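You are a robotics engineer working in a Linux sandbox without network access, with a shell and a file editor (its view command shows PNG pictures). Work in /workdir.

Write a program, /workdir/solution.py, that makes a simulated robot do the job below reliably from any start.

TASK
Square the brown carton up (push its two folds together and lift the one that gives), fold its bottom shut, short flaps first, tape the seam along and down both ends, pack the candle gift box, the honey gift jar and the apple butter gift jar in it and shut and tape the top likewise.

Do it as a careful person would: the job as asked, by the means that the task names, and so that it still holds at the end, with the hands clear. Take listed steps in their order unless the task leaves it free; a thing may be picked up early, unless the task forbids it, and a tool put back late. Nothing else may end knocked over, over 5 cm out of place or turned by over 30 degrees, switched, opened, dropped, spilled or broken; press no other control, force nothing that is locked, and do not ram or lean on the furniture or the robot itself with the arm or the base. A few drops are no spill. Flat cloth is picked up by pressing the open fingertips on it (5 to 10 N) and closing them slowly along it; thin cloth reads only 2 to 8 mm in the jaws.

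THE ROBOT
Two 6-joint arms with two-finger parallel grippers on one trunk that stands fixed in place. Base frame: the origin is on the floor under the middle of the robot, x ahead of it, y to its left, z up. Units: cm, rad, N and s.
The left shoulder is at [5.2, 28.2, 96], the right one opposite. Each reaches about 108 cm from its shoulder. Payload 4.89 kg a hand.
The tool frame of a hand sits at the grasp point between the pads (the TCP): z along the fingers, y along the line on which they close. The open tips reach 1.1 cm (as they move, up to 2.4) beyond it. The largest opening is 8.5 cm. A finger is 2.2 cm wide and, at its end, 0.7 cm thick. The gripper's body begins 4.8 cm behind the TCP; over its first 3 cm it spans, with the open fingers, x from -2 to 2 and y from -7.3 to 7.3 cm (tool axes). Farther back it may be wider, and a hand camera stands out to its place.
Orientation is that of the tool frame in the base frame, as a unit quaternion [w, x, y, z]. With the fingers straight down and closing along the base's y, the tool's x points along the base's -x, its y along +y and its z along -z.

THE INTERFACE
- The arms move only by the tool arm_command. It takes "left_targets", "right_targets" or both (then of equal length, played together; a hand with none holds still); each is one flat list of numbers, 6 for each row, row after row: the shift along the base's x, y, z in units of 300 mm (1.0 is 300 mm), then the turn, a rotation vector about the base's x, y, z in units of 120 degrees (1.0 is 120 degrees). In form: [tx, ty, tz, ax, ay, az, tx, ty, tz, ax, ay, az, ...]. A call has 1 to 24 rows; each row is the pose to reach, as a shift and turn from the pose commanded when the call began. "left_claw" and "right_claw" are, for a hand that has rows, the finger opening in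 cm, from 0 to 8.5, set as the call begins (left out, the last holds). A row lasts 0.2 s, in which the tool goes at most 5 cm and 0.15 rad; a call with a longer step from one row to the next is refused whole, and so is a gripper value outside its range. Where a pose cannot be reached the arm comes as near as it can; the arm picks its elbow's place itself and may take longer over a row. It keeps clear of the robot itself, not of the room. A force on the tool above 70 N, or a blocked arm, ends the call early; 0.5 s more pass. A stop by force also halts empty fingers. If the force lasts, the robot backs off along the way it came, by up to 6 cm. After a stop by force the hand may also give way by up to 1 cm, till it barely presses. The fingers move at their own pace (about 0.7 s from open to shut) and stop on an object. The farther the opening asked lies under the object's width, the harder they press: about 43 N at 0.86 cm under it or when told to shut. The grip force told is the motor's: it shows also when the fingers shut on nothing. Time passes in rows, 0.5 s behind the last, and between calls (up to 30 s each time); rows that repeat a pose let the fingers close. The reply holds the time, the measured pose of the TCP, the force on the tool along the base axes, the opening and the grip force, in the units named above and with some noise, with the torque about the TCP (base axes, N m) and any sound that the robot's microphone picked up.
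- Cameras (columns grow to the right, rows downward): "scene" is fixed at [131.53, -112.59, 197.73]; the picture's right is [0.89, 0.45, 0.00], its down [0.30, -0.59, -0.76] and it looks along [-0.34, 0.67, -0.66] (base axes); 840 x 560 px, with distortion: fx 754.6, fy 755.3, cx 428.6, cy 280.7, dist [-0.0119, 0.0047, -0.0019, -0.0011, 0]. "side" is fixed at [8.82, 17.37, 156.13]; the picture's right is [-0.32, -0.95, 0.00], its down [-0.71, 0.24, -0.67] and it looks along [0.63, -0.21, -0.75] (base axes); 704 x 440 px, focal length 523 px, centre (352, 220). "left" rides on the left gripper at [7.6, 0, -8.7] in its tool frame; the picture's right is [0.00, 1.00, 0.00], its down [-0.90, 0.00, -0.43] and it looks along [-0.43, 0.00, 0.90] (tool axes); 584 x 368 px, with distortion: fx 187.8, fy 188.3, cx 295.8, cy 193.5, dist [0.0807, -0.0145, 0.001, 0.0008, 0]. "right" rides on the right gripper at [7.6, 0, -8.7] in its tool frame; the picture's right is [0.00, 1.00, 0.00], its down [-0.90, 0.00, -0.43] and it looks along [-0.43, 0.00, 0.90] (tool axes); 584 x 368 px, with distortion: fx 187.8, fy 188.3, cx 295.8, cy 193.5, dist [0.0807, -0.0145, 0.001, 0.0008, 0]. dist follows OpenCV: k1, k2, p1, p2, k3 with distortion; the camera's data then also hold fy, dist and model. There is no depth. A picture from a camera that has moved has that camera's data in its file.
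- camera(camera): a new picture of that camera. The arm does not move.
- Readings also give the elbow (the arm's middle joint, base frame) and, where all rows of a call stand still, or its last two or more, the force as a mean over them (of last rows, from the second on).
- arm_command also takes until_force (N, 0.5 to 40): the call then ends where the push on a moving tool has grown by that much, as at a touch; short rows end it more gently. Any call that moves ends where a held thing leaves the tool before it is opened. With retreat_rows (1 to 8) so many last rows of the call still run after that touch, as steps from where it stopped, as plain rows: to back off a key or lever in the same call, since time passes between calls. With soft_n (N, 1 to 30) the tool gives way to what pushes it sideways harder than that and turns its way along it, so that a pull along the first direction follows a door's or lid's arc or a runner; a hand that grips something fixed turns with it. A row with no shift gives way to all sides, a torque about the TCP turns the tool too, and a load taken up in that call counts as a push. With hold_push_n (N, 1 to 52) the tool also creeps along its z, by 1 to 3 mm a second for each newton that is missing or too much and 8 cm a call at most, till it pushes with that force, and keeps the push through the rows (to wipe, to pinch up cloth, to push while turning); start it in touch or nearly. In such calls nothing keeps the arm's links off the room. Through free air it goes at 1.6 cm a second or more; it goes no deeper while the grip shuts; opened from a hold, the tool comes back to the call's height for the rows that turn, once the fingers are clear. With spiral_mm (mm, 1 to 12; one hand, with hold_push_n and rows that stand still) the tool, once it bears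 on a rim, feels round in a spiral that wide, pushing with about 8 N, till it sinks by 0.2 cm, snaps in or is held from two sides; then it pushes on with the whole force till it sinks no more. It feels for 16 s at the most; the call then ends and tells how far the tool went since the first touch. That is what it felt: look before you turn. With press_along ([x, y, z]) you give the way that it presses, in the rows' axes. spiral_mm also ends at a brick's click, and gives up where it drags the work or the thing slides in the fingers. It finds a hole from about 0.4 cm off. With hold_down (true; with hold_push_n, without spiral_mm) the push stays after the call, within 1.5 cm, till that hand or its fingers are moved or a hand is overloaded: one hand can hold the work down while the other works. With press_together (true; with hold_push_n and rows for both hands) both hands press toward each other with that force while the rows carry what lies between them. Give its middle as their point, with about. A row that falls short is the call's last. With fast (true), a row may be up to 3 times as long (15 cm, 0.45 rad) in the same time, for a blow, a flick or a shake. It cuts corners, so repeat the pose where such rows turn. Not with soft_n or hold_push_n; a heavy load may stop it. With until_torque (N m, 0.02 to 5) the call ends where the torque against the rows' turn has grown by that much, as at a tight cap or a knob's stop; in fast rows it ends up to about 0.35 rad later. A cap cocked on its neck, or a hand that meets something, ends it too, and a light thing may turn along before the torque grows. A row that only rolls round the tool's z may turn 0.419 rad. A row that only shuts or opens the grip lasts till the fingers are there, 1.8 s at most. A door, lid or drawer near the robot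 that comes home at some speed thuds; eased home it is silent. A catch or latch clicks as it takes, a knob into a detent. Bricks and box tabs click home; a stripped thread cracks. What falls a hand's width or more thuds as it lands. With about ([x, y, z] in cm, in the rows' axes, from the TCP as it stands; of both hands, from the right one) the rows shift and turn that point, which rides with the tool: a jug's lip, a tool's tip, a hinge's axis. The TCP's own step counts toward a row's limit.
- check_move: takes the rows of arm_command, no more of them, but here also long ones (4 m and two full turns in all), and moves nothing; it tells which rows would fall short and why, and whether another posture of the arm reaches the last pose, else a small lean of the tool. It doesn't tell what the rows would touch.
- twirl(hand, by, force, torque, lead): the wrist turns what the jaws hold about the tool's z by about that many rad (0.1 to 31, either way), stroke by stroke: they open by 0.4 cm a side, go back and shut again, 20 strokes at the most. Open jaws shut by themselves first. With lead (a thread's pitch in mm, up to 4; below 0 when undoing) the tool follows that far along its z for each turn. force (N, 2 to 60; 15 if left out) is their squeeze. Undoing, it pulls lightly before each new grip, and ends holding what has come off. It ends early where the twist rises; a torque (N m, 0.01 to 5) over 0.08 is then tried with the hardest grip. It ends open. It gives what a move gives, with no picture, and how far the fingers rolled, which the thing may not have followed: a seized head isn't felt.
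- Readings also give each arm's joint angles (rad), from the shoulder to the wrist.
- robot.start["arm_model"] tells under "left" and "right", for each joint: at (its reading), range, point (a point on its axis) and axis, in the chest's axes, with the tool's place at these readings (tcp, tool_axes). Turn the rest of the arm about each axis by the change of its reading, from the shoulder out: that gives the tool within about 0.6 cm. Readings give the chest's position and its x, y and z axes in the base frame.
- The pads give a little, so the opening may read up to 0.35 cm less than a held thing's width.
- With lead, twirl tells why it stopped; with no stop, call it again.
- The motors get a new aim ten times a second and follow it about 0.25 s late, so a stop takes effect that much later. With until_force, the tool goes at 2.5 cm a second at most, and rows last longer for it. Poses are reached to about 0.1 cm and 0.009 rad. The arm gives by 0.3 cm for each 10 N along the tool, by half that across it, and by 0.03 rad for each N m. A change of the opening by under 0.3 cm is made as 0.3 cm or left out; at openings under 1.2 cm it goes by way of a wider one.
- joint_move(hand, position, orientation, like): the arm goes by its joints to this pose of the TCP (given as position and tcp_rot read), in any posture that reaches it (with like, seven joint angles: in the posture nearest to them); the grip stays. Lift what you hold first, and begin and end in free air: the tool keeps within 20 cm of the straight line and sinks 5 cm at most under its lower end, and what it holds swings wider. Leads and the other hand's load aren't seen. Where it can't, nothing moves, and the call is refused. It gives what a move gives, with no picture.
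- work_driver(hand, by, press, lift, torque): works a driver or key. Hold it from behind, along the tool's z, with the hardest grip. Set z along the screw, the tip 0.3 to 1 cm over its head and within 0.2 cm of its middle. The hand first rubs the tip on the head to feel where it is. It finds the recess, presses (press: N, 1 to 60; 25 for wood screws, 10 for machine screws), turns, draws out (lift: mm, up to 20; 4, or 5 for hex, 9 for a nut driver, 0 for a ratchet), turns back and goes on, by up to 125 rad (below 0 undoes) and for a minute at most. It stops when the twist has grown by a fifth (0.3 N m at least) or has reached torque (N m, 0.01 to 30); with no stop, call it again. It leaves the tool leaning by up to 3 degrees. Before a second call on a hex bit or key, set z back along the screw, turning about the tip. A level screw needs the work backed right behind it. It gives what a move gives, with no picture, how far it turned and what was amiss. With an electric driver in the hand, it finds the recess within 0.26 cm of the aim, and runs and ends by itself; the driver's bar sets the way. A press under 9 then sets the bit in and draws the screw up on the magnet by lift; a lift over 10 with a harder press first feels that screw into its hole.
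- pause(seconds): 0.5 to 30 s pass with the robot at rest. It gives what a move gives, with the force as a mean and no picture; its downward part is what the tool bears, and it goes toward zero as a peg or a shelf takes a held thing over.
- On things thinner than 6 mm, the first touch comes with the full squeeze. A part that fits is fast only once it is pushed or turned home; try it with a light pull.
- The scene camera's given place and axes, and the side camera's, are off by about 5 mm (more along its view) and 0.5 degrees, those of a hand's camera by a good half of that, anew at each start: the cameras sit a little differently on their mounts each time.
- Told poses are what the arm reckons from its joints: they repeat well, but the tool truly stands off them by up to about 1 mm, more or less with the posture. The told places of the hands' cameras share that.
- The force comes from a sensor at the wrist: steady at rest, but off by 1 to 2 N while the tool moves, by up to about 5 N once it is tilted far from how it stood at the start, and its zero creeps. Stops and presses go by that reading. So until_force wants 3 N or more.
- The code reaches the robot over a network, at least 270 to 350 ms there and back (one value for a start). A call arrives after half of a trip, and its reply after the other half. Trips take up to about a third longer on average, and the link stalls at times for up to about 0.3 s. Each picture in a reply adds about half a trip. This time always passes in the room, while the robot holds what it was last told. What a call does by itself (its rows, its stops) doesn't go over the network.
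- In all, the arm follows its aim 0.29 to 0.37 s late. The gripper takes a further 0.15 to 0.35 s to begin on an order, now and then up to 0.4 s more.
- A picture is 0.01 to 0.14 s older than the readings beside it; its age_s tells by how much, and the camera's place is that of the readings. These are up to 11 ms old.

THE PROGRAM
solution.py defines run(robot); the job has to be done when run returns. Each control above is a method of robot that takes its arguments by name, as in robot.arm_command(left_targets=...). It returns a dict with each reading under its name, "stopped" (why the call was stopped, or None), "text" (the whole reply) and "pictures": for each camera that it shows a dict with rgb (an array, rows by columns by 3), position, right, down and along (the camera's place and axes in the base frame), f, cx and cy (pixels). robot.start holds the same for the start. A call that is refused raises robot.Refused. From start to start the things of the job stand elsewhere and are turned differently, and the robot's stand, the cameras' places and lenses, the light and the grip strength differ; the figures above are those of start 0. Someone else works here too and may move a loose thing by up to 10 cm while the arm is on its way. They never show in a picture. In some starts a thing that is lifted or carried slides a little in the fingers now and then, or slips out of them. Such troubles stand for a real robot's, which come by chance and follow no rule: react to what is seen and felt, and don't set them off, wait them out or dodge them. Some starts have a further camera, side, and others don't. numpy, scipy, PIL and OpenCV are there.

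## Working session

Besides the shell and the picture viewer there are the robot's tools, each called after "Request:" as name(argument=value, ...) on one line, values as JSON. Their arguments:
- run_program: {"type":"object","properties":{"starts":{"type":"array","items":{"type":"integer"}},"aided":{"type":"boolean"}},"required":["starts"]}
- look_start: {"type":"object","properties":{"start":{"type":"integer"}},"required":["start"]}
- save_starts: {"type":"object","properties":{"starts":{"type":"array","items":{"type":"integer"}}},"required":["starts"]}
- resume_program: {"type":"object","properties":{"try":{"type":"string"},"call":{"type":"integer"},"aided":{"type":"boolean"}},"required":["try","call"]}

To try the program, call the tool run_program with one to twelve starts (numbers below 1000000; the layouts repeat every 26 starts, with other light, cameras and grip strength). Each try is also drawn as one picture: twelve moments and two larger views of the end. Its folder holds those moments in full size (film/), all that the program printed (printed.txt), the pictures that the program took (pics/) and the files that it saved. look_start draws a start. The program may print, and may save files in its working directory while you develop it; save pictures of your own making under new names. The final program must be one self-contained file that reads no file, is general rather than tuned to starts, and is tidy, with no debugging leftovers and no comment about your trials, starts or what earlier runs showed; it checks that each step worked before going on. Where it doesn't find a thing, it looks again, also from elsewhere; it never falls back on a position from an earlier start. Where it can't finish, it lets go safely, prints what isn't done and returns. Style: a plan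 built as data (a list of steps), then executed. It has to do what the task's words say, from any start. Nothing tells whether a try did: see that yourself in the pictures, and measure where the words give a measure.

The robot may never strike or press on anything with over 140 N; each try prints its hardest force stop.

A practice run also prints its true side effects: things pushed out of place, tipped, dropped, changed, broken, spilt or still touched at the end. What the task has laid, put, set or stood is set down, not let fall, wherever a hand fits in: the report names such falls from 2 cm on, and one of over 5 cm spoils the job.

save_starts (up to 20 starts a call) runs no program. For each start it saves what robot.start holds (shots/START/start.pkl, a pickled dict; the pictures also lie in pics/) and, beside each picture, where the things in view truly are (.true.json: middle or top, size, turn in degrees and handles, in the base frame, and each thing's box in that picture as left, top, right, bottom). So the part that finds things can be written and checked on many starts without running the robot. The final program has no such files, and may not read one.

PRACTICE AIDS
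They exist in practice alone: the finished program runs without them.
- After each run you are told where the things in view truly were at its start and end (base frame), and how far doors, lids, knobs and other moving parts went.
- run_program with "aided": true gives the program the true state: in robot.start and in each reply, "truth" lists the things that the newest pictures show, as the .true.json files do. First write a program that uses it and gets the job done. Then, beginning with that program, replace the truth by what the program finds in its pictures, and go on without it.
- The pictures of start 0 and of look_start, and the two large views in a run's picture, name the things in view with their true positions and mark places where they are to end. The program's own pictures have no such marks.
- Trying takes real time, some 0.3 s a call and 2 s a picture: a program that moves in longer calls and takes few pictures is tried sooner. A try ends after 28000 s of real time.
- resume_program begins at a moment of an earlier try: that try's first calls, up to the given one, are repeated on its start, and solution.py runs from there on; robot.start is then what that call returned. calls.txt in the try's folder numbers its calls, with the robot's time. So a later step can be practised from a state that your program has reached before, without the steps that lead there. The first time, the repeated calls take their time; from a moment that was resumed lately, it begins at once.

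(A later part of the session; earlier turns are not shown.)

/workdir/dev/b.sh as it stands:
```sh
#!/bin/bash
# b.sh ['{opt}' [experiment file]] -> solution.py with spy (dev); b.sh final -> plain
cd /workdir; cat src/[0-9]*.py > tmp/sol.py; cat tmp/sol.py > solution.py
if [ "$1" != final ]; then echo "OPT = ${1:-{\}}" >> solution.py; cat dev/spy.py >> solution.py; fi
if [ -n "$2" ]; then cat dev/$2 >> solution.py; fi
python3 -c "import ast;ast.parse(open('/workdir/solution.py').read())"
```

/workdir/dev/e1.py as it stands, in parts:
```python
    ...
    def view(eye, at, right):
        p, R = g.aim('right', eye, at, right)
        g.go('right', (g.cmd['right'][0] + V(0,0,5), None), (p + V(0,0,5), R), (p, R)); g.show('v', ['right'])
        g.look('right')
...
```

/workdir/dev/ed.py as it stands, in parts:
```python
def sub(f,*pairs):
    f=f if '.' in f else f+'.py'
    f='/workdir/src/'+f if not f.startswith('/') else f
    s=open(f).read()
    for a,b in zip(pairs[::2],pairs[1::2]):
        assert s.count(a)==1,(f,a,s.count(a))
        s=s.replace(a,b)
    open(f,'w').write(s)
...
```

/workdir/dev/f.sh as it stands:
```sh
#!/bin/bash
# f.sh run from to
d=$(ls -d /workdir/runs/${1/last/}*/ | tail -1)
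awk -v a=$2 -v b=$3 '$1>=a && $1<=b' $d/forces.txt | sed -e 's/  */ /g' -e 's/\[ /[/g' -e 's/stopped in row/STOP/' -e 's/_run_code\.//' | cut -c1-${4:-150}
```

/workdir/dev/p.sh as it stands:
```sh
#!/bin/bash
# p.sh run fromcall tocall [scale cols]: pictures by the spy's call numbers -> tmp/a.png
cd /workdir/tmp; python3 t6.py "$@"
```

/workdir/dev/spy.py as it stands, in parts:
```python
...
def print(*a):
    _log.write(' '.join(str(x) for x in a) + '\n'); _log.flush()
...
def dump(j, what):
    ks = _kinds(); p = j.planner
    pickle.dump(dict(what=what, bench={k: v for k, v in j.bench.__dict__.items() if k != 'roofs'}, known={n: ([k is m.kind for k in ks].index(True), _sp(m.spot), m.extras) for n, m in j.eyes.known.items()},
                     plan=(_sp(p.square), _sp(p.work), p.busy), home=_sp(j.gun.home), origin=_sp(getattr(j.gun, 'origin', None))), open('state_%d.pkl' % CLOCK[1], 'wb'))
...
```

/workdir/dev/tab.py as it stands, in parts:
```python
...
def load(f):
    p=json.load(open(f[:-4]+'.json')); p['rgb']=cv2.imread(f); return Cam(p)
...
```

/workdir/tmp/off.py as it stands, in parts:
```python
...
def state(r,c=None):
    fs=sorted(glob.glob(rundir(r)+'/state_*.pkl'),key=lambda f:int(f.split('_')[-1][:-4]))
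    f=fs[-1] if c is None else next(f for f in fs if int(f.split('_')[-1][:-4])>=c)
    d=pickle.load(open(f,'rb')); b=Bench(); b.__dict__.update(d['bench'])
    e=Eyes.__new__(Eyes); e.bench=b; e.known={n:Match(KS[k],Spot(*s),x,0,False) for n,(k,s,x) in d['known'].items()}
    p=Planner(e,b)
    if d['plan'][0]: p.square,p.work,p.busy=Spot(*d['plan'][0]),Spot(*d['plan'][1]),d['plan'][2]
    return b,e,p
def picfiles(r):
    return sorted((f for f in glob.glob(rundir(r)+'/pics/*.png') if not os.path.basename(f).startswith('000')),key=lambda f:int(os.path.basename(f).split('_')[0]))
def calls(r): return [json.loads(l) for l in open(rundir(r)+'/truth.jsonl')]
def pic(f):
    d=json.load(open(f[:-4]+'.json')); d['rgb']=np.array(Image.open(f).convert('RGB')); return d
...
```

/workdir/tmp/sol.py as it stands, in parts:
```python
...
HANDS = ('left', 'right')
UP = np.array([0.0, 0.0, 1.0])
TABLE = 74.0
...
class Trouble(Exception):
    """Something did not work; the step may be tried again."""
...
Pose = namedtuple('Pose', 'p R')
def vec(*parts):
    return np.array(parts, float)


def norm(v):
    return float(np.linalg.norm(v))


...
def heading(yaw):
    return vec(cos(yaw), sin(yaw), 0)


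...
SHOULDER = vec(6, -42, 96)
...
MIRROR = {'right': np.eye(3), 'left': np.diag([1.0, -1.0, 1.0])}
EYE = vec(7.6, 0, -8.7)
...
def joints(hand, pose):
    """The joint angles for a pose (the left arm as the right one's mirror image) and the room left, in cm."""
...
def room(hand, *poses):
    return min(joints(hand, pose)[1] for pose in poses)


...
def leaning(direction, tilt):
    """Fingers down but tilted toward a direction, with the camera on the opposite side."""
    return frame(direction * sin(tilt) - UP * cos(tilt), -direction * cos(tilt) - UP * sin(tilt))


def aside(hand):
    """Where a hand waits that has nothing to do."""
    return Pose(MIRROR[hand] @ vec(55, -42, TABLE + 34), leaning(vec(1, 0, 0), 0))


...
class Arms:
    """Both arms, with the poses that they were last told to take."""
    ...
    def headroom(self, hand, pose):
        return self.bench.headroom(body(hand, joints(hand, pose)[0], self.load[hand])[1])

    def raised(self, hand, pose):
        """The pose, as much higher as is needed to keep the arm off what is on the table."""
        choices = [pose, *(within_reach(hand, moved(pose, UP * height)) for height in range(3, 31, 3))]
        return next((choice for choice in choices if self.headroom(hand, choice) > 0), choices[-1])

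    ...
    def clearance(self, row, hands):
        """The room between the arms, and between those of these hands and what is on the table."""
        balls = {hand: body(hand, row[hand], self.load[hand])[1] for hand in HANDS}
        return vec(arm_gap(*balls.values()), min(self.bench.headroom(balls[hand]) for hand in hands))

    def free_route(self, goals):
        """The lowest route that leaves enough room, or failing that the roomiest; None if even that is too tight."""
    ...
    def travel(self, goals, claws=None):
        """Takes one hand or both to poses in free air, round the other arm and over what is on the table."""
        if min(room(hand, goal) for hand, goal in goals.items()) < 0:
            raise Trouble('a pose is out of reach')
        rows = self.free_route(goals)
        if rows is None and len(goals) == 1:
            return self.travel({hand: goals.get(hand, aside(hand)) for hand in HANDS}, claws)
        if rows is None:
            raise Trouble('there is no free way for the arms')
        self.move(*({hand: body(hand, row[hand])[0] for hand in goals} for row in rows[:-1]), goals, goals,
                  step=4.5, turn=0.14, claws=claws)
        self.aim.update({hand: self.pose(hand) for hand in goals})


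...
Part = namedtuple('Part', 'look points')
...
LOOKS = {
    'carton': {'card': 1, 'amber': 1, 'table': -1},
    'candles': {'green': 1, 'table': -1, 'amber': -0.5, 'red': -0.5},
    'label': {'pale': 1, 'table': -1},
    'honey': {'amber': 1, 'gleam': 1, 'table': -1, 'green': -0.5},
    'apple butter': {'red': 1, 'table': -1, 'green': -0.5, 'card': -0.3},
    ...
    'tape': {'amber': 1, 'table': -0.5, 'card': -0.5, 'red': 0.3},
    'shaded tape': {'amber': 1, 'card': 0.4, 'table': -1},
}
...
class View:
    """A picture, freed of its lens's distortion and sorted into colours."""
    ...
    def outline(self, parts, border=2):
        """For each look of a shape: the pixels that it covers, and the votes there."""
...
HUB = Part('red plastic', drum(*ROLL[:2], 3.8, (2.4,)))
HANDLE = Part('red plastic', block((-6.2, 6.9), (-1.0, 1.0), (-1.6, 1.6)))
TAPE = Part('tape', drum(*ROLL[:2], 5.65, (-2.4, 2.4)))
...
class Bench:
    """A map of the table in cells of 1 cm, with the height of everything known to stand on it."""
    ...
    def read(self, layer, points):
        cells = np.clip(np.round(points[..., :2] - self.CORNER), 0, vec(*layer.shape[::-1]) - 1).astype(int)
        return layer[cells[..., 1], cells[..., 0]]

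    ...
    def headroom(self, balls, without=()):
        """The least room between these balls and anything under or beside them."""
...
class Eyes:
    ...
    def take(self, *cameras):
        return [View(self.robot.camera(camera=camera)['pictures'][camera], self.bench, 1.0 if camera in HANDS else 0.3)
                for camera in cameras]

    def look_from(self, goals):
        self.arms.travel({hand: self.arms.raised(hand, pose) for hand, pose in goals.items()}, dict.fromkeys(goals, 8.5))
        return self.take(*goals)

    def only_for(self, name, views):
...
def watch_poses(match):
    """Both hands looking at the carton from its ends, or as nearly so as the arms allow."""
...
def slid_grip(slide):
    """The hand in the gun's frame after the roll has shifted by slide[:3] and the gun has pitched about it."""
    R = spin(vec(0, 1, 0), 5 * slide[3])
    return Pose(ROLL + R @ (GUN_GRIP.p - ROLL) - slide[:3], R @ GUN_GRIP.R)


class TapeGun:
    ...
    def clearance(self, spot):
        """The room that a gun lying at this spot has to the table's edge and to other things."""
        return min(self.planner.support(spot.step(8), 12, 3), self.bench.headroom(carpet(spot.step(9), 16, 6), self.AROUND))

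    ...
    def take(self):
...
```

```bash
cd /workdir; grep -n "" runs/063_start30/log.txt | sed -n 30,60p | cut -c1-140; dev/f.sh 063_start30 148 166; cat tmp/t6.py; cat tmp/off.py
```

```text
30:   see 142 botup 58.4 -14.3 -45 [73, 90, 50, 76] s834.69  [-999, -999, -999, -999]
31:   tape 0.29 [0.02 0.03]
32:   see 145 gun 35.0 -89.2 6  s127.90 
33:   see 148 gun 35.5 -88.6 6  s116.74 
34:   see 155 botup 58.7 -14.6 -45 [62, 90, 50, 76] s494.33  [-999, -999, -999, -999]
35:   hold 162 [ 1.9 -0.  -2.8] pitch -8.6 False
36:tape the bottom: the tape gun has slid too far in the fingers
37:   hold 170 [-0.5  0.   0.3] pitch 1.7 True
38:   see 179 botup 58.4 -14.3 -46 [68, 90, 50, 76] s848.92  [-999, -999, -999, -999]
39:   tape 0.42 [0.01 0.03]
40:   see 182 gun 34.9 -89.4 6  s128.42 
41:   see 184 gun 35.4 -88.7 6  s117.52 
42:   see 191 botup 58.4 -14.7 -47 [66, 90, 52, 76] s501.42  [-999, -999, -999, -999]
43:   hold 198 [ 2.1  0.  -3. ] pitch -12.5 False
44:tape the bottom: the tape gun has slid too far in the fingers
45:   hold 206 [-0.2  0.1  0.2] pitch -1.1 True
46:   see 215 botup 58.4 -14.2 -45 [66, 90, 49, 76] s837.49  [-999, -999, -999, -999]
47:   tape 0.44 [0.02 0.03]
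48:   see 218 gun 34.7 -89.3 5  s128.40 
49:   see 220 gun 35.1 -88.7 5  s116.96 
50:   see 227 botup 58.5 -14.7 -46 [64, 90, 51, 76] s497.80  [-999, -999, -999, -999]
51:   hold 234 [ 1.8 -0.1 -2.8] pitch -8.6 False
52:tape the bottom: the tape gun has slid too far in the fingers
53:   hold 242 [-0.3  0.   0.3] pitch 0.5 True
54:   see 251 botup 58.4 -14.2 -45 [68, 90, 50, 76] s847.61  [-999, -999, -999, -999]
55:   tape 0.39 [0.02 0.04]
56:   see 254 gun 34.5 -89.7 6  s127.53 
57:   see 256 gun 34.9 -89.1 6  s117.37 
58:   see 263 botup 58.7 -14.6 -46 [63, 90, 50, 76] s497.10  [-999, -999, -999, -999]
59:   hold 270 [ 1.  -0.2 -1.7] pitch -4.3 False
60:tape the bottom: the tape gun has slid too far in the fingers
149 441 take.close_on l [-18.9 -0.9 30.1] F[2 0 0] w8.5 g0 r [44.2 -63.8 9.3] F[-2 -1 -2] w6.0 g0 
150 444 close_on.approach l [-18.9 -0.9 30.1] F[2 0 0] w8.5 g0 r [45.4 -62. 3.2] F[-2 0 -2] w6.0 g0 
151 446 close_on.grip l [-18.9 -0.9 30.1] F[2 0 0] w8.5 g0 r [45.4 -62.1 3.2] F[-1 -1 -2] w2.2 g33 
153 448 tape.take l [-18.8 -0.9 30.1] F[2 0 -1] w8.5 g0 r [45.3 -62. 7.2] F[-2 -1 -7] w2.2 g32 
154 450 look_from.travel l [-18.7 -2.3 30.2] F[1 1 0] w8.5 g0 r [45.4 -62. 7.2] F[-2 -1 -7] w2.2 g33 
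156 456 gauge.travel l [-18.7 -2.3 30.2] F[2 0 0] w8.5 g0 r [48.5 -64.3 35.2] F[-1 -1 -7] w2.2 g32 
157 462 gauge.travel l [-18.7 -2.3 30.2] F[2 1 0] w8.5 g0 r [47.9 -50.7 45.8] F[-1 -1 -7] w2.2 g33 
158 468 gauge.travel l [-18.7 -2.3 30.2] F[2 1 0] w8.5 g0 r [46.5 -29.2 45.7] F[-1 0 -6] w2.2 g32 
159 474 gauge.travel l [-18.7 -2.3 30.2] F[2 0 0] w8.5 g0 r [36.3 -7.5 45.8] F[-1 0 -6] w2.2 g32 
160 480 gauge.travel l [-18.7 -2.3 30.2] F[2 1 -1] w8.5 g0 r [28.4 2.5 29.8] F[0 0 -6] w2.2 g33 
161 481 gauge.travel l [-18.7 -2.3 30.2] F[2 1 0] w8.5 g0 r [27.9 2.1 26. ] F[-1 0 -5] w2.2 g33 
163 483 let_go.back_off l [-18.7 -2.3 32. ] F[2 0 -1] w8.5 g0 r [27.9 2.2 26. ] F[-1 0 -6] w2.2 g32 
164 489 put_back.travel l [-18.7 -2.3 32. ] F[2 0 -1] w8.5 g0 r [34.2 -4.8 46. ] F[-1 0 -6] w2.2 g33 
165 495 put_back.travel l [-18.7 -2.3 32. ] F[2 0 -1] w8.5 g0 r [45.2 -25.4 45.6] F[-1 0 -7] w2.2 g33 
166 501 put_back.travel l [-18.7 -2.3 32. ] F[2 0 -1] w8.5 g0 r [48.4 -46.6 45.7] F[-2 -1 -7] w2.2 g33 
from off import *
r=sys.argv[1]; lo,hi=int(sys.argv[2]),int(sys.argv[3]); sc=float(sys.argv[4]) if len(sys.argv)>4 else 0.8; cols=int(sys.argv[5]) if len(sys.argv)>5 else 3
ims=[]
for f,c in zip(picfiles(r)[-len(calls(r)):],calls(r)):
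    if lo<=c[0]<=hi:
        im=cv2.imread(f); im=cv2.resize(im,(int(584*sc),int(368*sc)),interpolation=cv2.INTER_AREA if sc<1 else cv2.INTER_CUBIC)
        cv2.putText(im,'%d %s'%(c[0],c[1]),(5,18),0,0.6,(0,255,255),2); ims.append(im)
while len(ims)%cols: ims.append(ims[0]*0)
cv2.imwrite('a.png',np.vstack([np.hstack(ims[i:i+cols]) for i in range(0,len(ims),cols)]))
from sol import *
import pickle,json,glob,os,sys,time
from PIL import Image
import sol
KS=[k for k in vars(sol).values() if isinstance(k,Kind)]
def rundir(r): return sorted(glob.glob('/workdir/runs/%s*'%r))[-1]
def state(r,c=None):
    fs=sorted(glob.glob(rundir(r)+'/state_*.pkl'),key=lambda f:int(f.split('_')[-1][:-4]))
    f=fs[-1] if c is None else next(f for f in fs if int(f.split('_')[-1][:-4])>=c)
    d=pickle.load(open(f,'rb')); b=Bench(); b.__dict__.update(d['bench'])
    e=Eyes.__new__(Eyes); e.bench=b; e.known={n:Match(KS[k],Spot(*s),x,0,False) for n,(k,s,x) in d['known'].items()}
    p=Planner(e,b)
    if d['plan'][0]: p.square,p.work,p.busy=Spot(*d['plan'][0]),Spot(*d['plan'][1]),d['plan'][2]
    return b,e,p
def picfiles(r):
    return sorted((f for f in glob.glob(rundir(r)+'/pics/*.png') if not os.path.basename(f).startswith('000')),key=lambda f:int(os.path.basename(f).split('_')[0]))
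def calls(r): return [json.loads(l) for l in open(rundir(r)+'/truth.jsonl')]
def pic(f):
    d=json.load(open(f[:-4]+'.json')); d['rgb']=np.array(Image.open(f).convert('RGB')); return d
def views(r,b,lo,hi=None):
    """views by the spy's call numbers"""
    out=[]
    for f,c in zip(picfiles(r)[-len(calls(r)):],calls(r)):
        if lo<=c[0]<=(hi or lo):
            v=View(pic(f),b,1.0 if c[1] in HANDS else 0.3); v.file=f; v.truth=c[2]; out.append(v)
    return out
def sh(m): return '%s %.1f %.1f %.0f %s s%.2f%s'%(m.kind.name[:6],*m.spot.p[:2],wrap(m.spot.yaw),[round(x) for x in m.extras],m.score,'' if m.sound else '!')
```

```bash
cd /workdir; dev/p.sh 063_start30 152 170 1.0 2
```

```text
(no output)
```

View /workdir/tmp/a.png

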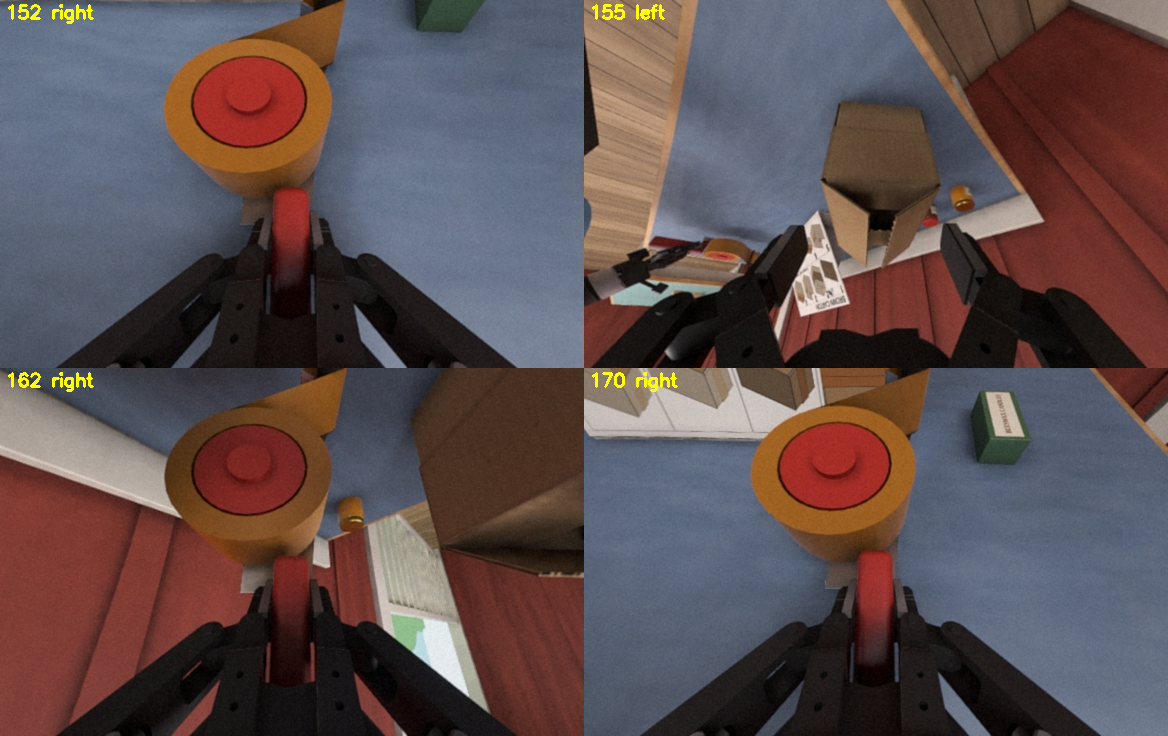

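```bash
cd /workdir/tmp; cat > t30.py <<'E'
from off import *
import re
sets=[]
for d in sorted(glob.glob('/workdir/runs/06[1-3]_*')):
    r=os.path.basename(d)
    F={int(l.split()[0]):l for l in open(d+'/forces.txt')}
    cs=calls(r); fs=picfiles(r)[-len(cs):]
    cur=[]
    for f,c in zip(fs,cs):
        if c[1]!='right': continue
        prev=max([k for k in F if k<c[0]],default=None)
        if prev is None: continue
        w,g=re.findall(r'w([\d.]+) g(-?\d+)',F[prev])[1]
        if 1.5<float(w)<3 and int(g)>10:
            if 'close_on.grip' in F[prev]:
                cur=[]; sets.append((r,cur))
            cur.append((c[0],f))
print(len(sets),sum(len(s[1]) for s in sets))
pickle.dump(sets,open('holds.pkl','wb'))
E
python3 t30.py
cat > t31.py <<'E'
from off import *
sets=pickle.load(open('holds.pkl','rb'))
b=Bench()
def handof(v):
    M=np.array([[0,1,0],[-0.9,0,-0.43],[-0.43,0,0.9]]); M/=np.linalg.norm(M,axis=1)[:,None]
    R=v.axes.T@M
    return Pose(v.eye-R@EYE,R)
def old(view,hand):
    parts = (HUB, TAPE, Part(HANDLE.look, np.maximum(HANDLE.points, (2, -9, -9))))
    def misfit(slide):
        grip = slid_grip(slide)
        shape = [Part(part.look, hand.p + (part.points - grip.p) @ grip.R @ hand.R.T) for part in parts]
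        return -sum(float((mask * votes).sum()) for mask, votes in view.outline(shape))
    return solve(misfit)
def solve(misfit):
    slide = np.zeros(4)
    for size in (1.0, 0.3):
        options = {'initial_simplex': slide + size * np.eye(5, 4, -1), 'xatol': 0.01, 'fatol': 1.0}
        slide = minimize(misfit, slide, method='Nelder-Mead', options=options).x
    return slide
def new(view,hand,parts):
    def misfit(slide):
        grip = slid_grip(slide)
        shape = [Part(part.look, hand.p + (part.points - grip.p) @ grip.R @ hand.R.T) for part in parts]
        return -sum(float((mask * votes).sum()) for mask, votes in view.outline(shape))
    return solve(misfit)
LOOKS['ring']={'amber':2,'one':-1}
LOOKS['hub']={'red':1,'amber':-1}
LOOKS['hd']={'red':1,'one':-1}
A=(Part('hub',HUB.points),Part('ring',TAPE.points))
LOOKS['ring2']={'amber':2,'one':-1,'red':0.5}
B=(Part('hub',HUB.points),Part('ring2',TAPE.points))
res=[]
for r,s in sets:
    rows=[]
    for c,f in s:
        v=View(pic(f),b); v.colours['one']=np.ones_like(v.colours['red']); h=handof(v)
        rows.append([old(v,h),new(v,h,A),new(v,h,B)])
    res.append((r,s,np.array(rows)))
pickle.dump(res,open('holds_res.pkl','wb'))
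E
time python3 t31.py; cat > t32.py <<'E'
from off import *
np.set_printoptions(precision=1,suppress=True,linewidth=200)
res=pickle.load(open('holds_res.pkl','rb'))
first=np.array([x[2][0] for x in res]); print('first mean',first.mean(0).tolist() and first.mean(0),'\nstd',first.std(0).round(2).tolist())
D=np.vstack([x[2][1:]-x[2][0] for x in res]); print('median abs',np.median(abs(D),0).round(2).tolist(),'\n90%',np.percentile(abs(D),85,0).round(2).tolist())
for r,s,a in res:
    for (c,f),d in zip(s[1:],a[1:]-a[0]):
        if abs(d).max()>0.6: print(r,c,*d)
E
python3 t32.py
```

```text
65 287
first mean [[ 0.1 -0.1 -0.1  0.3]
 [ 0.6  0.1 -0.6  1. ]
 [ 0.6  0.1 -0.6  0.9]] 
std [[0.21, 0.18, 0.43, 0.11], [0.24, 0.19, 0.49, 0.09], [0.23, 0.19, 0.49, 0.1]]
median abs [[0.08, 0.02, 0.07, 0.18], [0.19, 0.04, 0.18, 0.53], [0.18, 0.04, 0.16, 0.46]] 
90% [[0.17, 0.04, 0.45, 0.71], [0.28, 0.09, 0.35, 1.04], [0.26, 0.09, 0.36, 0.97]]
061_start11 154 [ 0.  -0.   0.   0.1] [-0.3 -0.1  0.3 -0.6] [-0.3 -0.1  0.3 -0.6]
061_start11 199 [ 8.6  0.1  0.  -2.5] [ 21.8  -0.3 -10.1  -0.7] [13.1  0.2 -2.3 -2.4]
061_start20 168 [ 0.7 -0.1 -3.3 -3. ] [ 0.9 -0.1 -3.4 -3.3] [ 0.9 -0.1 -3.3 -3.4]
061_start20 174 [ 0.8 -0.  -3.3 -3. ] [ 1.2 -0.  -3.7 -2.9] [ 1.1 -0.  -3.5 -3.1]
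061_start20 214 [ 0.  -0.   0.   0.3] [-0.3 -0.1  0.3 -0.6] [-0.2 -0.1  0.2 -0.5]
061_start20 420 [ 0.1 -0.  -0.   0.4] [-0.3 -0.1  0.3 -0.6] [-0.3 -0.1  0.3 -0.5]
061_start21 480 [0.2 0.  0.  0.8] [-0.   0.   0.  -0.1] [ 0.   0.  -0.   0.1]
061_start24 148 [ 0.1 -0.  -0.4 -0.6] [-0.1 -0.  -0.3 -1.1] [-0.1 -0.  -0.3 -1.1]
061_start24 161 [ 0.1 -0.  -0.5 -0.5] [-0.1 -0.  -0.3 -1.1] [-0.1 -0.  -0.3 -1.1]
061_start24 164 [ 0.  -0.  -0.4 -0.6] [-0.2 -0.1 -0.2 -1.2] [-0.2 -0.1 -0.2 -1.2]
061_start24 208 [ 0.1 -0.  -0.5 -0.7] [ 0.2 -0.  -0.5 -0.7] [ 0.1 -0.  -0.5 -0.8]
061_start24 360 [ 0.1  0.  -0.6 -0.8] [-0.  -0.  -0.5 -1.1] [-0.  -0.  -0.4 -1.1]
061_start24 373 [ 0.1 -0.  -0.6 -0.7] [-0.1 -0.1 -0.4 -1.1] [-0.  -0.  -0.4 -1.1]
061_start24 376 [ 0.1 -0.  -0.5 -0.6] [-0.1 -0.1 -0.3 -1.2] [-0.1 -0.1 -0.3 -1.2]
061_start24 420 [ 0.1 -0.  -0.6 -0.9] [ 0.3 -0.  -0.7 -0.6] [ 0.2  0.  -0.6 -0.8]
061_start7 171 [ 0.2 -0.  -0.2  0.1] [-0.2 -0.1  0.1 -0.6] [-0.2 -0.1  0.1 -0.5]
061_start7 184 [ 0.2 -0.  -0.2  0.2] [-0.2 -0.1  0.1 -0.6] [-0.2 -0.1  0.1 -0.5]
061_start7 187 [ 0.1 -0.  -0.1  0.1] [-0.3 -0.1  0.2 -0.7] [-0.2 -0.1  0.1 -0.5]
061_start7 420 [ 0.1  0.  -0.1  0.2] [-0.3 -0.1  0.2 -0.7] [-0.3 -0.   0.2 -0.5]
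062_start26 182 [ 0.1  0.  -0.   0.2] [-0.3 -0.1  0.3 -0.6] [-0.3 -0.1  0.2 -0.5]
062_start26 473 [ 1.   0.  -0.5 -0.7] [ 1.   0.  -0.5 -0.9] [ 0.9 -0.  -0.5 -1. ]
062_start27 159 [ 0.1  0.  -0.2 -0.2] [-0.1 -0.  -0.1 -0.6] [-0.1 -0.  -0.1 -0.6]
062_start27 172 [ 0.  -0.  -0.2 -0.2] [-0.1 -0.  -0.1 -0.7] [-0.1 -0.  -0.1 -0.6]
062_start27 175 [-0.   0.  -0.2 -0.3] [-0.2 -0.  -0.  -0.8] [-0.2 -0.  -0.  -0.7]
062_start27 384 [-0.   0.  -0.1 -0.1] [-0.2 -0.   0.1 -0.6] [-0.2 -0.   0.1 -0.6]
062_start27 428 [ 0.2 -0.  -0.5 -0.6] [ 0.2 -0.  -0.5 -0.7] [ 0.2 -0.1 -0.4 -0.8]
062_start30 188 [-9.9 -1.2  7.   0.2] [ 0.2  0.1 -0.1 -0.4] [ 0.2  0.  -0.1 -0.4]
062_start31 141 [ 0.  -0.  -0.6 -1. ] [-0.1 -0.  -0.5 -1.3] [-0.  -0.  -0.5 -1.3]
062_start31 154 [ 0.  -0.  -0.6 -1. ] [-0.1 -0.1 -0.5 -1.3] [-0.1 -0.1 -0.5 -1.3]
062_start31 157 [-0.  -0.  -0.5 -1.1] [-0.1 -0.1 -0.4 -1.4] [-0.1 -0.1 -0.4 -1.4]
062_start31 199 [ 0.1 -0.  -0.5 -0.8] [ 0.3 -0.  -0.6 -0.7] [ 0.3 -0.  -0.6 -0.7]
062_start31 368 [ 0.1 -0.  -0.7 -1.1] [-0.  -0.1 -0.5 -1.4] [-0.  -0.  -0.6 -1.3]
062_start31 381 [ 0.1 -0.  -0.7 -1.1] [-0.  -0.1 -0.5 -1.4] [ 0.  -0.1 -0.6 -1.3]
062_start31 384 [ 0.1 -0.  -0.7 -1.1] [-0.1 -0.1 -0.5 -1.5] [-0.1 -0.1 -0.5 -1.4]
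062_start31 429 [ 0.1 -0.  -0.6 -1. ] [ 0.3 -0.  -0.7 -0.8] [ 0.3 -0.  -0.7 -0.8]
062_start32 176 [-0.1 -0.  -0.4 -1. ] [-0.1 -0.  -0.4 -1.1] [-0.1 -0.  -0.4 -1. ]
062_start32 189 [-0.1 -0.  -0.4 -1. ] [-0.1 -0.  -0.4 -1.2] [-0.1 -0.  -0.4 -1.1]
062_start32 192 [-0.1  0.  -0.4 -1. ] [-0.2 -0.  -0.3 -1.2] [-0.2 -0.1 -0.3 -1.2]
062_start32 237 [ 0.1  0.  -0.5 -0.9] [ 0.3  0.  -0.7 -0.9] [ 0.2  0.  -0.7 -0.9]
062_start32 394 [-0.1 -0.  -0.4 -0.8] [-0.1 -0.  -0.4 -1.1] [-0.1 -0.  -0.4 -1.1]
062_start32 407 [ 0.  -0.  -0.5 -0.8] [-0.1 -0.  -0.4 -1.2] [-0.1 -0.  -0.4 -1.1]
062_start32 410 [ 0.   0.  -0.5 -0.8] [-0.2 -0.  -0.3 -1.2] [-0.2 -0.  -0.3 -1.2]
062_start32 453 [ 0.1  0.  -0.4 -0.7] [ 0.2  0.  -0.6 -0.7] [ 0.3  0.  -0.6 -0.7]
062_start33 162 [ 0.1 -0.  -0.5 -0.5] [-0.2 -0.1 -0.2 -1.2] [-0.2 -0.1 -0.2 -1.2]
062_start33 175 [ 0.1 -0.  -0.5 -0.5] [-0.2 -0.1 -0.2 -1.2] [-0.2 -0.1 -0.2 -1.2]
062_start33 178 [ 0.1 -0.  -0.4 -0.5] [-0.3 -0.2 -0.1 -1.3] [-0.2 -0.2 -0.1 -1.3]
062_start33 222 [ 0.1 -0.  -0.4 -0.7] [ 0.2 -0.  -0.5 -0.6] [ 0.3 -0.  -0.6 -0.6]
062_start33 376 [ 0.2 -0.  -0.4 -0.2] [-0.2 -0.1 -0.1 -1.1] [-0.2 -0.1 -0.1 -1. ]
062_start33 389 [ 0.2 -0.  -0.4 -0.2] [-0.2 -0.1 -0.1 -1.1] [-0.2 -0.1 -0.1 -1. ]
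062_start33 392 [ 0.2  0.  -0.4 -0.3] [-0.3 -0.1 -0.1 -1.2] [-0.2 -0.1 -0.1 -1.1]
062_start33 436 [ 0.2 -0.  -0.5 -0.4] [ 0.2 -0.  -0.5 -0.6] [ 0.2 -0.  -0.5 -0.6]
062_start34 175 [-0.1  0.   0.1 -0.1] [-0.3 -0.1  0.3 -0.6] [-0.3 -0.1  0.3 -0.6]
062_start35 176 [-0.1  0.   0.  -0.1] [-0.3 -0.1  0.3 -0.7] [-0.3 -0.1  0.3 -0.6]
062_start35 221 [ 0.2  0.  -0.6 -1. ] [ 0.2  0.1 -0.6 -0.9] [ 0.2  0.1 -0.6 -0.8]
062_start35 392 [ 0.   0.1 -0.   0.2] [-0.3 -0.   0.2 -0.6] [-0.3 -0.   0.3 -0.7]
062_start36 149 [ 0.   0.  -0.4 -0.6] [-0.1  0.  -0.2 -0.9] [-0.   0.  -0.3 -0.8]
062_start36 162 [ 0.   0.  -0.4 -0.6] [-0.1  0.  -0.2 -0.9] [-0.1  0.  -0.3 -0.9]
062_start36 165 [ 0.   0.  -0.4 -0.6] [-0.2 -0.  -0.1 -1. ] [-0.1 -0.1 -0.2 -0.9]
063_start30 162 [-1.9 -0.1  1.4 -1.7] [-0.1  0.1 -0.  -0.2] [-0.1  0.1 -0.  -0.1]
063_start30 198 [-1.9 -0.1  1.  -2.4] [ 0.1  0.  -0.4 -1.1] [ 0.1  0.  -0.4 -1.1]
063_start30 206 [ 0.1 -0.  -0.4 -0.7] [ 0.3 -0.  -0.6 -0.6] [ 0.3 -0.  -0.6 -0.6]
063_start30 234 [-1.8 -0.1  1.4 -1.8] [-0.1  0.1  0.  -0.3] [-0.1  0.1  0.  -0.3]
063_start30 242 [ 0.3 -0.  -0.2  0.1] [ 0.3  0.  -0.5 -0.6] [ 0.3 -0.  -0.5 -0.6]
063_start30 270 [-1.8 -0.1  1.3 -1.8] [-0.1  0.1  0.  -0.2] [-0.1  0.1  0.  -0.2]
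063_start30 306 [-1.8 -0.1  1.3 -1.8] [-0.1  0.1 -0.  -0.2] [-0.   0.1 -0.  -0.1]
063_start36 165 [ 0.1  0.1 -0.4 -0.5] [-0.1  0.1 -0.3 -1. ] [-0.1  0.1 -0.3 -1. ]
063_start36 178 [ 0.6  0.1 -0.4 -0.8] [ 0.4  0.  -0.3 -1.2] [ 0.5  0.  -0.4 -1.1]
063_start36 181 [ 0.5  0.  -0.4 -0.9] [ 0.3 -0.  -0.2 -1.3] [ 0.4 -0.  -0.2 -1.2]
063_start36 226 [ 0.6  0.1 -0.4 -0.7] [ 0.7  0.1 -0.5 -0.8] [ 0.7  0.1 -0.5 -0.7]
063_start36 374 [ 0.1  0.  -0.4 -0.6] [-0.1  0.  -0.3 -1. ] [-0.1  0.  -0.3 -1. ]
063_start36 387 [ 0.1  0.  -0.4 -0.4] [-0.1 -0.  -0.3 -1. ] [-0.  -0.  -0.3 -1. ]
063_start36 390 [ 0.1  0.  -0.4 -0.4] [-0.1 -0.  -0.2 -1.1] [-0.1 -0.1 -0.2 -1. ]
063_start36 435 [ 0.1  0.  -0.4 -0.7] [ 0.2  0.  -0.5 -0.8] [ 0.2  0.  -0.5 -0.7]
063_start38 163 [-0.  0.  0. -0.] [-0.3 -0.   0.3 -0.7] [-0.3 -0.1  0.3 -0.5]
063_start40 213 [ 0.2 -0.  -0.2  0.3] [ 0.  -0.1 -0.3 -0.7] [ 0.1 -0.1 -0.3 -0.6]
063_start41 150 [ 0.   0.  -0.3 -0.5] [-0.2  0.  -0.  -1. ] [-0.1  0.  -0.1 -0.9]
063_start41 163 [ 0.3 -0.  -0.3 -0.7] [ 0.2 -0.  -0.1 -1.1] [ 0.2 -0.  -0.1 -1. ]
063_start41 166 [ 0.3  0.  -0.3 -0.7] [ 0.1 -0.1  0.  -1.2] [ 0.1 -0.1  0.  -1.1]
063_start41 212 [ 9.   0.  -1.1 -2.6] [ 17.5   5.9 -31.2   2.8] [11.5 -0.1 -2.2 -2.8]
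063_start42 169 [ 0. -0. -0. -0.] [-0.3 -0.   0.2 -0.7] [-0.2 -0.1  0.2 -0.6]
063_start42 172 [-0.1 -0.   0.1 -0.2] [-0.3 -0.1  0.3 -0.7] [-0.3 -0.1  0.3 -0.6]
063_start42 217 [ 0.2 -0.1 -0.   0.6] [ 0.  -0.1 -0.  -0.1] [ 0.1 -0.1 -0.  -0.1]
063_start42 366 [ 0.1  0.  -0.   0.2] [-0.3 -0.   0.2 -0.6] [-0.2 -0.   0.2 -0.5]
063_start42 379 [ 0.1 -0.  -0.   0.2] [-0.3 -0.   0.2 -0.6] [-0.2 -0.   0.2 -0.5]
063_start42 382 [ 0.   0.  -0.   0.1] [-0.3 -0.1  0.3 -0.7] [-0.3 -0.1  0.3 -0.6]
063_start42 427 [ 0.3 -0.  -0.1  0.6] [ 0.  -0.1 -0.  -0.2] [ 0.  -0.1 -0.  -0.2]
063_start43 366 [ 0.1  0.  -0.1  0.2] [-0.2 -0.1  0.2 -0.6] [-0.2 -0.1  0.2 -0.6]
063_start44 189 [-0.1  0.   0.  -0.1] [-0.3 -0.1  0.3 -0.7] [-0.3 -0.1  0.3 -0.6]
063_start46 146 [ 0.  -0.  -0.4 -0.5] [-0.1 -0.  -0.3 -0.9] [-0.1 -0.  -0.3 -0.9]
063_start46 159 [ 0.  -0.  -0.4 -0.5] [-0.2 -0.1 -0.3 -1. ] [-0.1 -0.  -0.3 -0.9]
063_start46 162 [-0.  -0.  -0.4 -0.6] [-0.2 -0.1 -0.2 -1. ] [-0.2 -0.1 -0.2 -0.9]
063_start46 354 [-0.   0.1 -0.2 -0.4] [-0.2  0.1 -0.2 -0.8] [-0.1  0.1 -0.2 -0.6]
063_start46 367 [-0.   0.  -0.2 -0.3] [-0.2  0.  -0.1 -0.8] [-0.2  0.  -0.2 -0.7]
063_start46 370 [-0.   0.1 -0.2 -0.4] [-0.3 -0.  -0.1 -0.9] [-0.2 -0.  -0.1 -0.7]
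real	0m54.231s
user	0m53.220s
sys	0m0.870s
```

```bash
cd /workdir/tmp; python3 - <<'E'
s=open('t31.py').read()
s=s.replace("A=(Part('hub',HUB.points),Part('ring',TAPE.points))","LOOKS['r3']={'amber':1,'table':-0.5,'card':-0.5,'red':-0.5}\nH=Part(HANDLE.look, np.maximum(HANDLE.points, (2, -9, -9)))\nA=(HUB,Part('r3',TAPE.points),H)")
s=s.replace("B=(Part('hub',HUB.points),Part('ring2',TAPE.points))","LOOKS['r4']={'amber':1,'table':-0.5,'card':-0.3,'red':-0.3}\nB=(HUB,Part('r4',TAPE.points),H)")
open('t31.py','w').write(s)
s=open('t32.py').read()
s=s.replace("if abs(d).max()>0.6:","if abs(d[1:]-d[0]).max()>0.45:")
open('t32.py','w').write(s)
E
python3 t31.py; python3 t32.py
```

```text
first mean [[ 0.1 -0.1 -0.1  0.3]
 [ 0.1 -0.1 -0.1  0.5]
 [ 0.1 -0.1 -0.1  0.4]] 
std [[0.21, 0.18, 0.43, 0.11], [0.21, 0.18, 0.44, 0.13], [0.21, 0.18, 0.43, 0.11]]
median abs [[0.08, 0.02, 0.07, 0.18], [0.05, 0.02, 0.06, 0.16], [0.06, 0.02, 0.06, 0.14]] 
90% [[0.17, 0.04, 0.45, 0.71], [0.15, 0.04, 0.43, 0.63], [0.13, 0.04, 0.43, 0.68]]
061_start11 199 [ 8.6  0.1  0.  -2.5] [11.2  0.  -1.7 -1.9] [11.2  0.  -1.7 -1.9]
062_start30 188 [-9.9 -1.2  7.   0.2] [ 0.1 -0.   0.4  0.6] [-0.2  0.   0.7  0.3]
063_start30 162 [-1.9 -0.1  1.4 -1.7] [ 0.1  0.  -0.1  0.2] [ 0.1  0.  -0.   0.1]
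063_start30 198 [-1.9 -0.1  1.  -2.4] [ 0.2 -0.  -0.5 -0.7] [ 0.1 -0.  -0.5 -0.8]
063_start30 206 [ 0.1 -0.  -0.4 -0.7] [ 0.2 -0.  -0.4 -0.2] [ 0.2 -0.  -0.4 -0. ]
063_start30 234 [-1.8 -0.1  1.4 -1.8] [ 0.1 -0.  -0.1  0.2] [ 0.1 -0.  -0.   0.2]
063_start30 270 [-1.8 -0.1  1.3 -1.8] [ 0.1  0.  -0.1  0.2] [ 0.  -0.   0.   0.1]
063_start30 278 [ 0.1 -0.   0.1  0.3] [ 0.3 -0.   0.1  1.2] [ 0.2 -0.   0.2  0.9]
063_start30 306 [-1.8 -0.1  1.3 -1.8] [ 0.1  0.  -0.   0.2] [ 0.  0. -0. -0.]
063_start41 212 [ 9.   0.  -1.1 -2.6] [10.1 -0.1 -1.9 -2.4] [10.1 -0.1 -2.  -2.3]
```

```bash
cd /workdir/dev; python3 - <<'E'
from ed import *
sub('3_sight',"""    'shaded tape':""","""    'held tape': {'amber': 1, 'table': -0.5, 'card': -0.3, 'red': -0.3},
    'shaded tape':""")
sub('8b_gun',"parts = (HUB, TAPE, Part(HANDLE.look, np.maximum(HANDLE.points, (2, -9, -9))))","parts = (HUB, TAPE._replace(look='held tape'), HANDLE._replace(points=np.maximum(HANDLE.points, (2, -9, -9))))")
E
cat ed.py; cd ..; cat runs/063_start39/log.txt | cut -c1-140 | head -40; dev/f.sh 063_start39 55 72
```

```text
def sub(f,*pairs):
    f=f if '.' in f else f+'.py'
    f='/workdir/src/'+f if not f.startswith('/') else f
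    s=open(f).read()
    for a,b in zip(pairs[::2],pairs[1::2]):
        assert s.count(a)==1,(f,a,s.count(a))
        s=s.replace(a,b)
    open(f,'w').write(s)
def cut(f,a,b,new):
    f=f if '.' in f else f+'.py'
    f='/workdir/src/'+f
    s=open(f).read(); assert s.count(a)==1,(f,a,s.count(a))
    i=s.index(a); j=s.index(b,i+1) if b else len(s)
    open(f,'w').write(s[:i]+new+s[j:])
== find the things call 0 t 0
   see 13 flat 36.3 -62.9 90  s3832.85 
   see 13 gun 39.6 -97.8 21  s647.47 
   see 13 candle 60.3 -21.2 -92  s210.06 
   see 13 honey  47.4 -32.8 0  s133.12 
   see 13 apple  38.6 -28.8 0  s144.65 
   seek 13 apple butter gift jar True
== choose where to work call 13 t 14
   square 53 -52 -97 m3.9 work 55 -17 -56 m3.7
== clear the way call 13 t 14
   see 16 apple  38.5 -28.7 0  s29.07 
   see 31 apple  77.9 -8.3 0  s29.93 
   see 35 honey  47.6 -32.9 0  s25.60 
   see 49 honey  80.0 -32.4 0  s23.55 
   see 52 candle 60.5 -20.9 -93  s56.66 
   see 70 candle 64.0 -107.8 150  s57.21 
== square the carton call 70 t 169
square the carton: there is no free way for the arms
square the carton: there is no free way for the arms
square the carton: there is no free way for the arms
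square the carton: there is no free way for the arms
square the carton: there is no free way for the arms
Not done: square the carton; turn it bottom up; fold the short bottom flaps; fold the long bottom flaps; tape the bottom; lay the carton on 
56 123 pick.approach l [-48.4 32.8 34. ] F[0 0 0] w8.5 g0 r [5.2 3.5 3.2] F[0 0 1] w8.5 g0 
58 126 pick.grip l [-48.4 32.8 34. ] F[0 0 0] w8.5 g0 r [5.2 3.4 3.2] F[0 0 0] w4.8 g12 
59 128 set_aside.pick l [-48.4 32.8 34. ] F[0 0 0] w8.5 g0 r [5.2 3.4 6.2] F[-1 1 -2] w4.8 g12 
60 134 set_down.travel l [-48.4 32.8 34. ] F[0 0 0] w8.5 g0 r [14.8 4.8 22.8] F[-1 1 -1] w4.8 g12 
61 140 set_down.travel l [-48.4 32.8 34. ] F[0 0 0] w8.5 g0 r [34.9 2.3 23.7] F[-1 0 -2] w4.8 g12 
62 145 set_down.travel l [-48.4 32.8 34. ] F[0 0 0] w8.5 g0 r [54.1 -7.3 23.8] F[-1 1 -1] w4.8 g12 
63 151 set_down.travel l [-48.4 32.8 34. ] F[0 1 0] w8.5 g0 r [69.5 -23.4 23.2] F[0 1 -1] w4.8 g12 
64 157 set_down.travel l [-48.4 32.8 34. ] F[0 0 0] w8.5 g0 r [79.2 -44.4 22. ] F[0 2 -1] w4.8 g12 
65 160 set_down.travel l [-48.4 32.8 34. ] F[0 0 0] w8.5 g0 r [79.2 -44.4 6.2] F[0 0 -1] w4.8 g12 
66 163 set_down.lower l [-48.4 32.8 34. ] F[0 0 0] w8.5 g0 r [79.2 -44.4 3.2] F[-1 0 1] w4.8 g12 STOP 9 (right hand): the force on the tool changed
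67 165 lower.release l [-48.4 32.8 34. ] F[0 0 0] w8.5 g0 r [79.2 -44.4 3.2] F[0 0 1] w5.7 g0 
68 167 set_down.lower l [-48.4 32.8 34. ] F[0 1 0] w8.5 g0 r [79.1 -44.4 12.2] F[-1 0 -1] w5.7 g0 
69 169 look_from.travel l [-48.4 32.8 34. ] F[0 0 0] w8.5 g0 r [79.1 -44.4 12.2] F[-1 0 0] w8.5 g0 
71 172 let_go.back_off l [-48.4 32.8 34. ] F[0 0 0] w8.5 g0 r [79.2 -44.4 24.2] F[-1 0 0] w8.5 g0 
72 174 let_go.back_off l [-48.4 32.8 34. ] F[0 0 0] w8.5 g0 r [75.1 -44.9 32. ] F[0 0 0] w8.5 g0 
```

View /workdir/runs/063_start39/film.png

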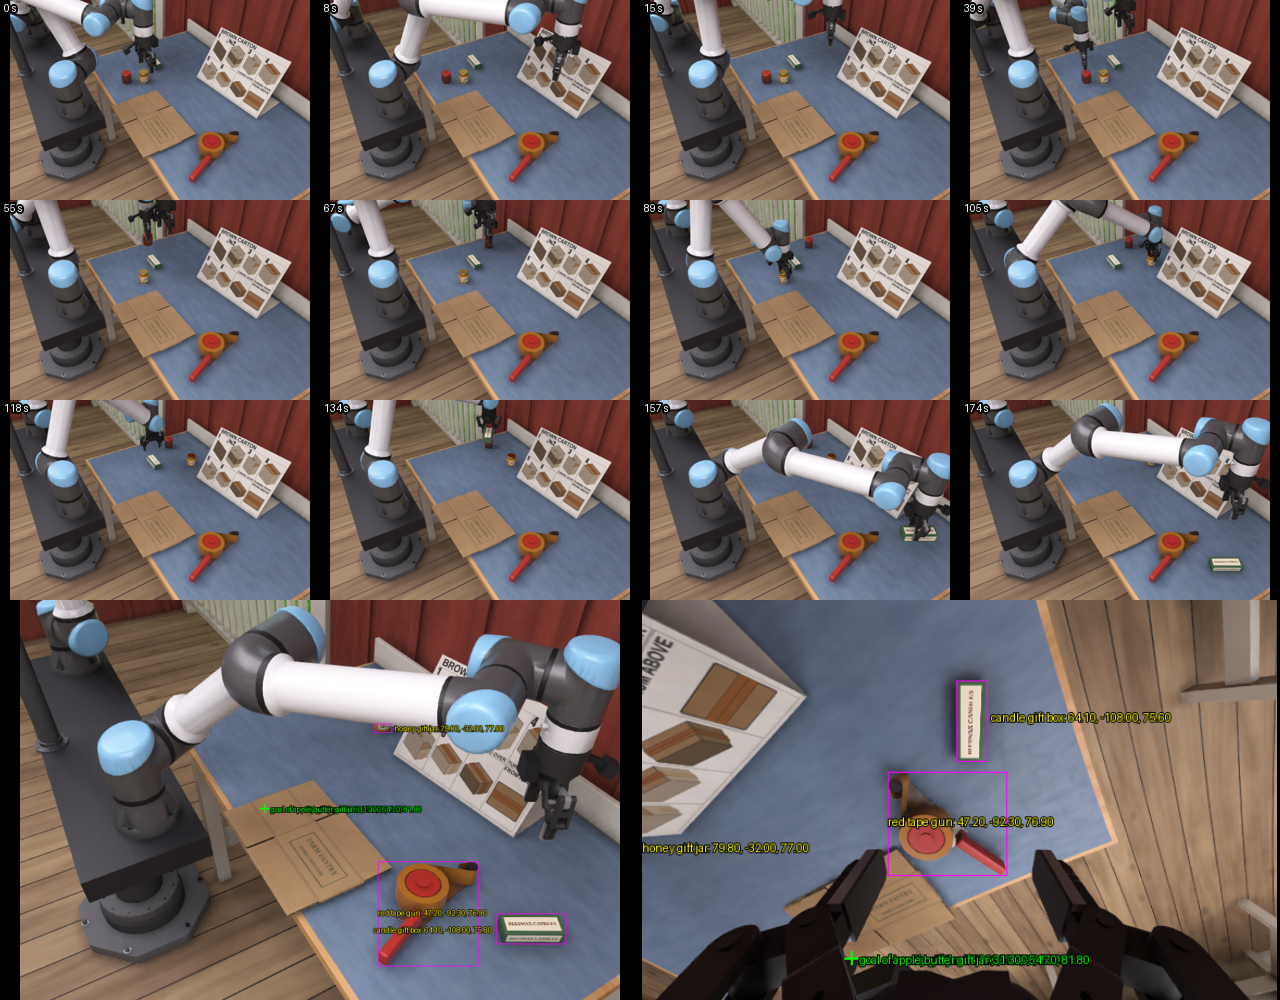

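```bash
cd /workdir; dev/b.sh; cd tmp; cat > t33.py <<'E'
from off import *
b,e,p=state('063_start39',70)
A=Arms.__new__(Arms); A.bench=b; A.load=dict.fromkeys(HANDS,()); A.held=dict.fromkeys(HANDS)
A.aim={'left':aside('left'),'right':Pose(vec(60,-104,106),leaning(vec(1,0,0),0))}
g=watch_poses(e.known['carton'])
for h in HANDS: print(h,g[h].p.round(0),room(h,g[h]),A.headroom(h,g[h]),A.raised(h,g[h]).p.round(0))
g={h:A.raised(h,q) for h,q in g.items()}
print(A.clearance({h:joints(h,g[h])[0] for h in HANDS},g))
print(A.free_route(g) is None)
E
python3 t33.py
```

```text
left [ 36. -45.  96.] 3.950122019061155 18.76478770742878 [ 36. -45.  96.]
right [ 38. -84.  95.] 23.88462065497603 15.007351177864813 [ 38. -84.  95.]
[-2.00694174 15.00735118]
True
```

```bash
cd /workdir/dev; python3 - <<'E'
from ed import *
sub('2_arms','''def aside(hand):
    """Where a hand waits that has nothing to do."""
    return Pose(MIRROR[hand] @ vec(55, -42, TABLE + 34), leaning(vec(1, 0, 0), 0))''','''def aside(hand, turn=0.0):
    """Where a hand waits that has nothing to do: before its shoulder, or turned outward from there."""
    place = SHOULDER + 49 * heading(-turn) + UP * 12
    return Pose(MIRROR[hand] @ place, leaning(MIRROR[hand] @ heading(-turn), 0))''',
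'''        rows = self.free_route(goals)
        if rows is None and len(goals) == 1:
            return self.travel({hand: goals.get(hand, aside(hand)) for hand in HANDS}, claws)
        if rows is None:
            raise Trouble('there is no free way for the arms')
''','''        for goals in (goals, *({hand: goals.get(hand, aside(hand, turn)) for hand in HANDS} for turn in (0, 40))):
            rows = self.free_route(goals)
            if rows is not None:
                break
        else:
            raise Trouble('there is no free way for the arms')
''')
sub('5_eyes','''        self.arms.travel({hand: self.arms.raised(hand, pose) for hand, pose in goals.items()}, dict.fromkeys(goals, 8.5))
        return self.take(*goals)
''','''        """Pictures by the hands from these poses, one after the other if the arms would be in each other's way."""
        goals = {hand: self.arms.raised(hand, pose) for hand, pose in goals.items()}
        if len(goals) > 1 and self.arms.free_route(goals) is None:
            return [view for hand, pose in goals.items() for view in self.look_from({hand: pose})]
        self.arms.travel(goals, dict.fromkeys(goals, 8.5))
        return self.take(*goals)
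''')
E
cd ..; dev/b.sh; dev/f.sh 063_start44 370 384; dev/p.sh 063_start44 381 392 0.9 3
```

```text
370 1014 look_from.travel l [-19. 0. 22.8] F[1 -1 -1] w8.5 g0 r [50.2 6.3 14.4] F[2 -1 1] w8.5 g0 
372 1016 take.close_on l [-19. 0. 22.8] F[1 -1 0] w8.5 g0 r [50. 6. 9.5] F[2 -1 1] w6.0 g0 
373 1019 close_on.approach l [-19. 0. 22.8] F[0 -1 0] w8.5 g0 r [50.6 8. 3.3] F[2 -1 1] w6.0 g0 
374 1022 close_on.grip l [-19. 0. 22.8] F[0 -2 0] w8.5 g0 r [50.6 8. 3.3] F[2 -1 1] w2.2 g33 
376 1024 tape.take l [-18.9 0. 22.8] F[1 -1 0] w8.5 g0 r [50.6 8. 7.2] F[2 -1 -4] w2.2 g32 
377 1025 look_from.travel l [-19. -0.1 22.4] F[1 -1 0] w8.5 g0 r [50.6 8.1 7.3] F[2 -1 -3] w2.2 g32 
379 1032 gauge.travel l [-18.9 -0.1 22.4] F[0 -1 0] w8.5 g0 r [43. 4.9 17. ] F[2 -1 -3] w2.2 g33 
380 1037 gauge.travel l [-19. -0.1 22.4] F[1 -1 -1] w8.5 g0 r [32. -0.4 24.4] F[2 -1 1] w0.0 g26 STOP 24 (right hand): the held thing left the tool
381 1040 let_go.back_off l [-19. -0.1 32. ] F[0 -1 -1] w8.5 g0 r [32. -0.4 24.3] F[2 -1 0] w0.0 g27 
382 1042 let_go.back_off l [-19. -0.1 32. ] F[0 -1 -1] w8.5 g0 r [32. -0.4 32.1] F[2 -1 1] w0.0 g26 
383 1047 look_from.travel l [-18.5 -0.1 22.5] F[0 -1 0] w8.5 g0 r [19.4 -2.1 22.5] F[1 0 0] w8.5 g0 
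```

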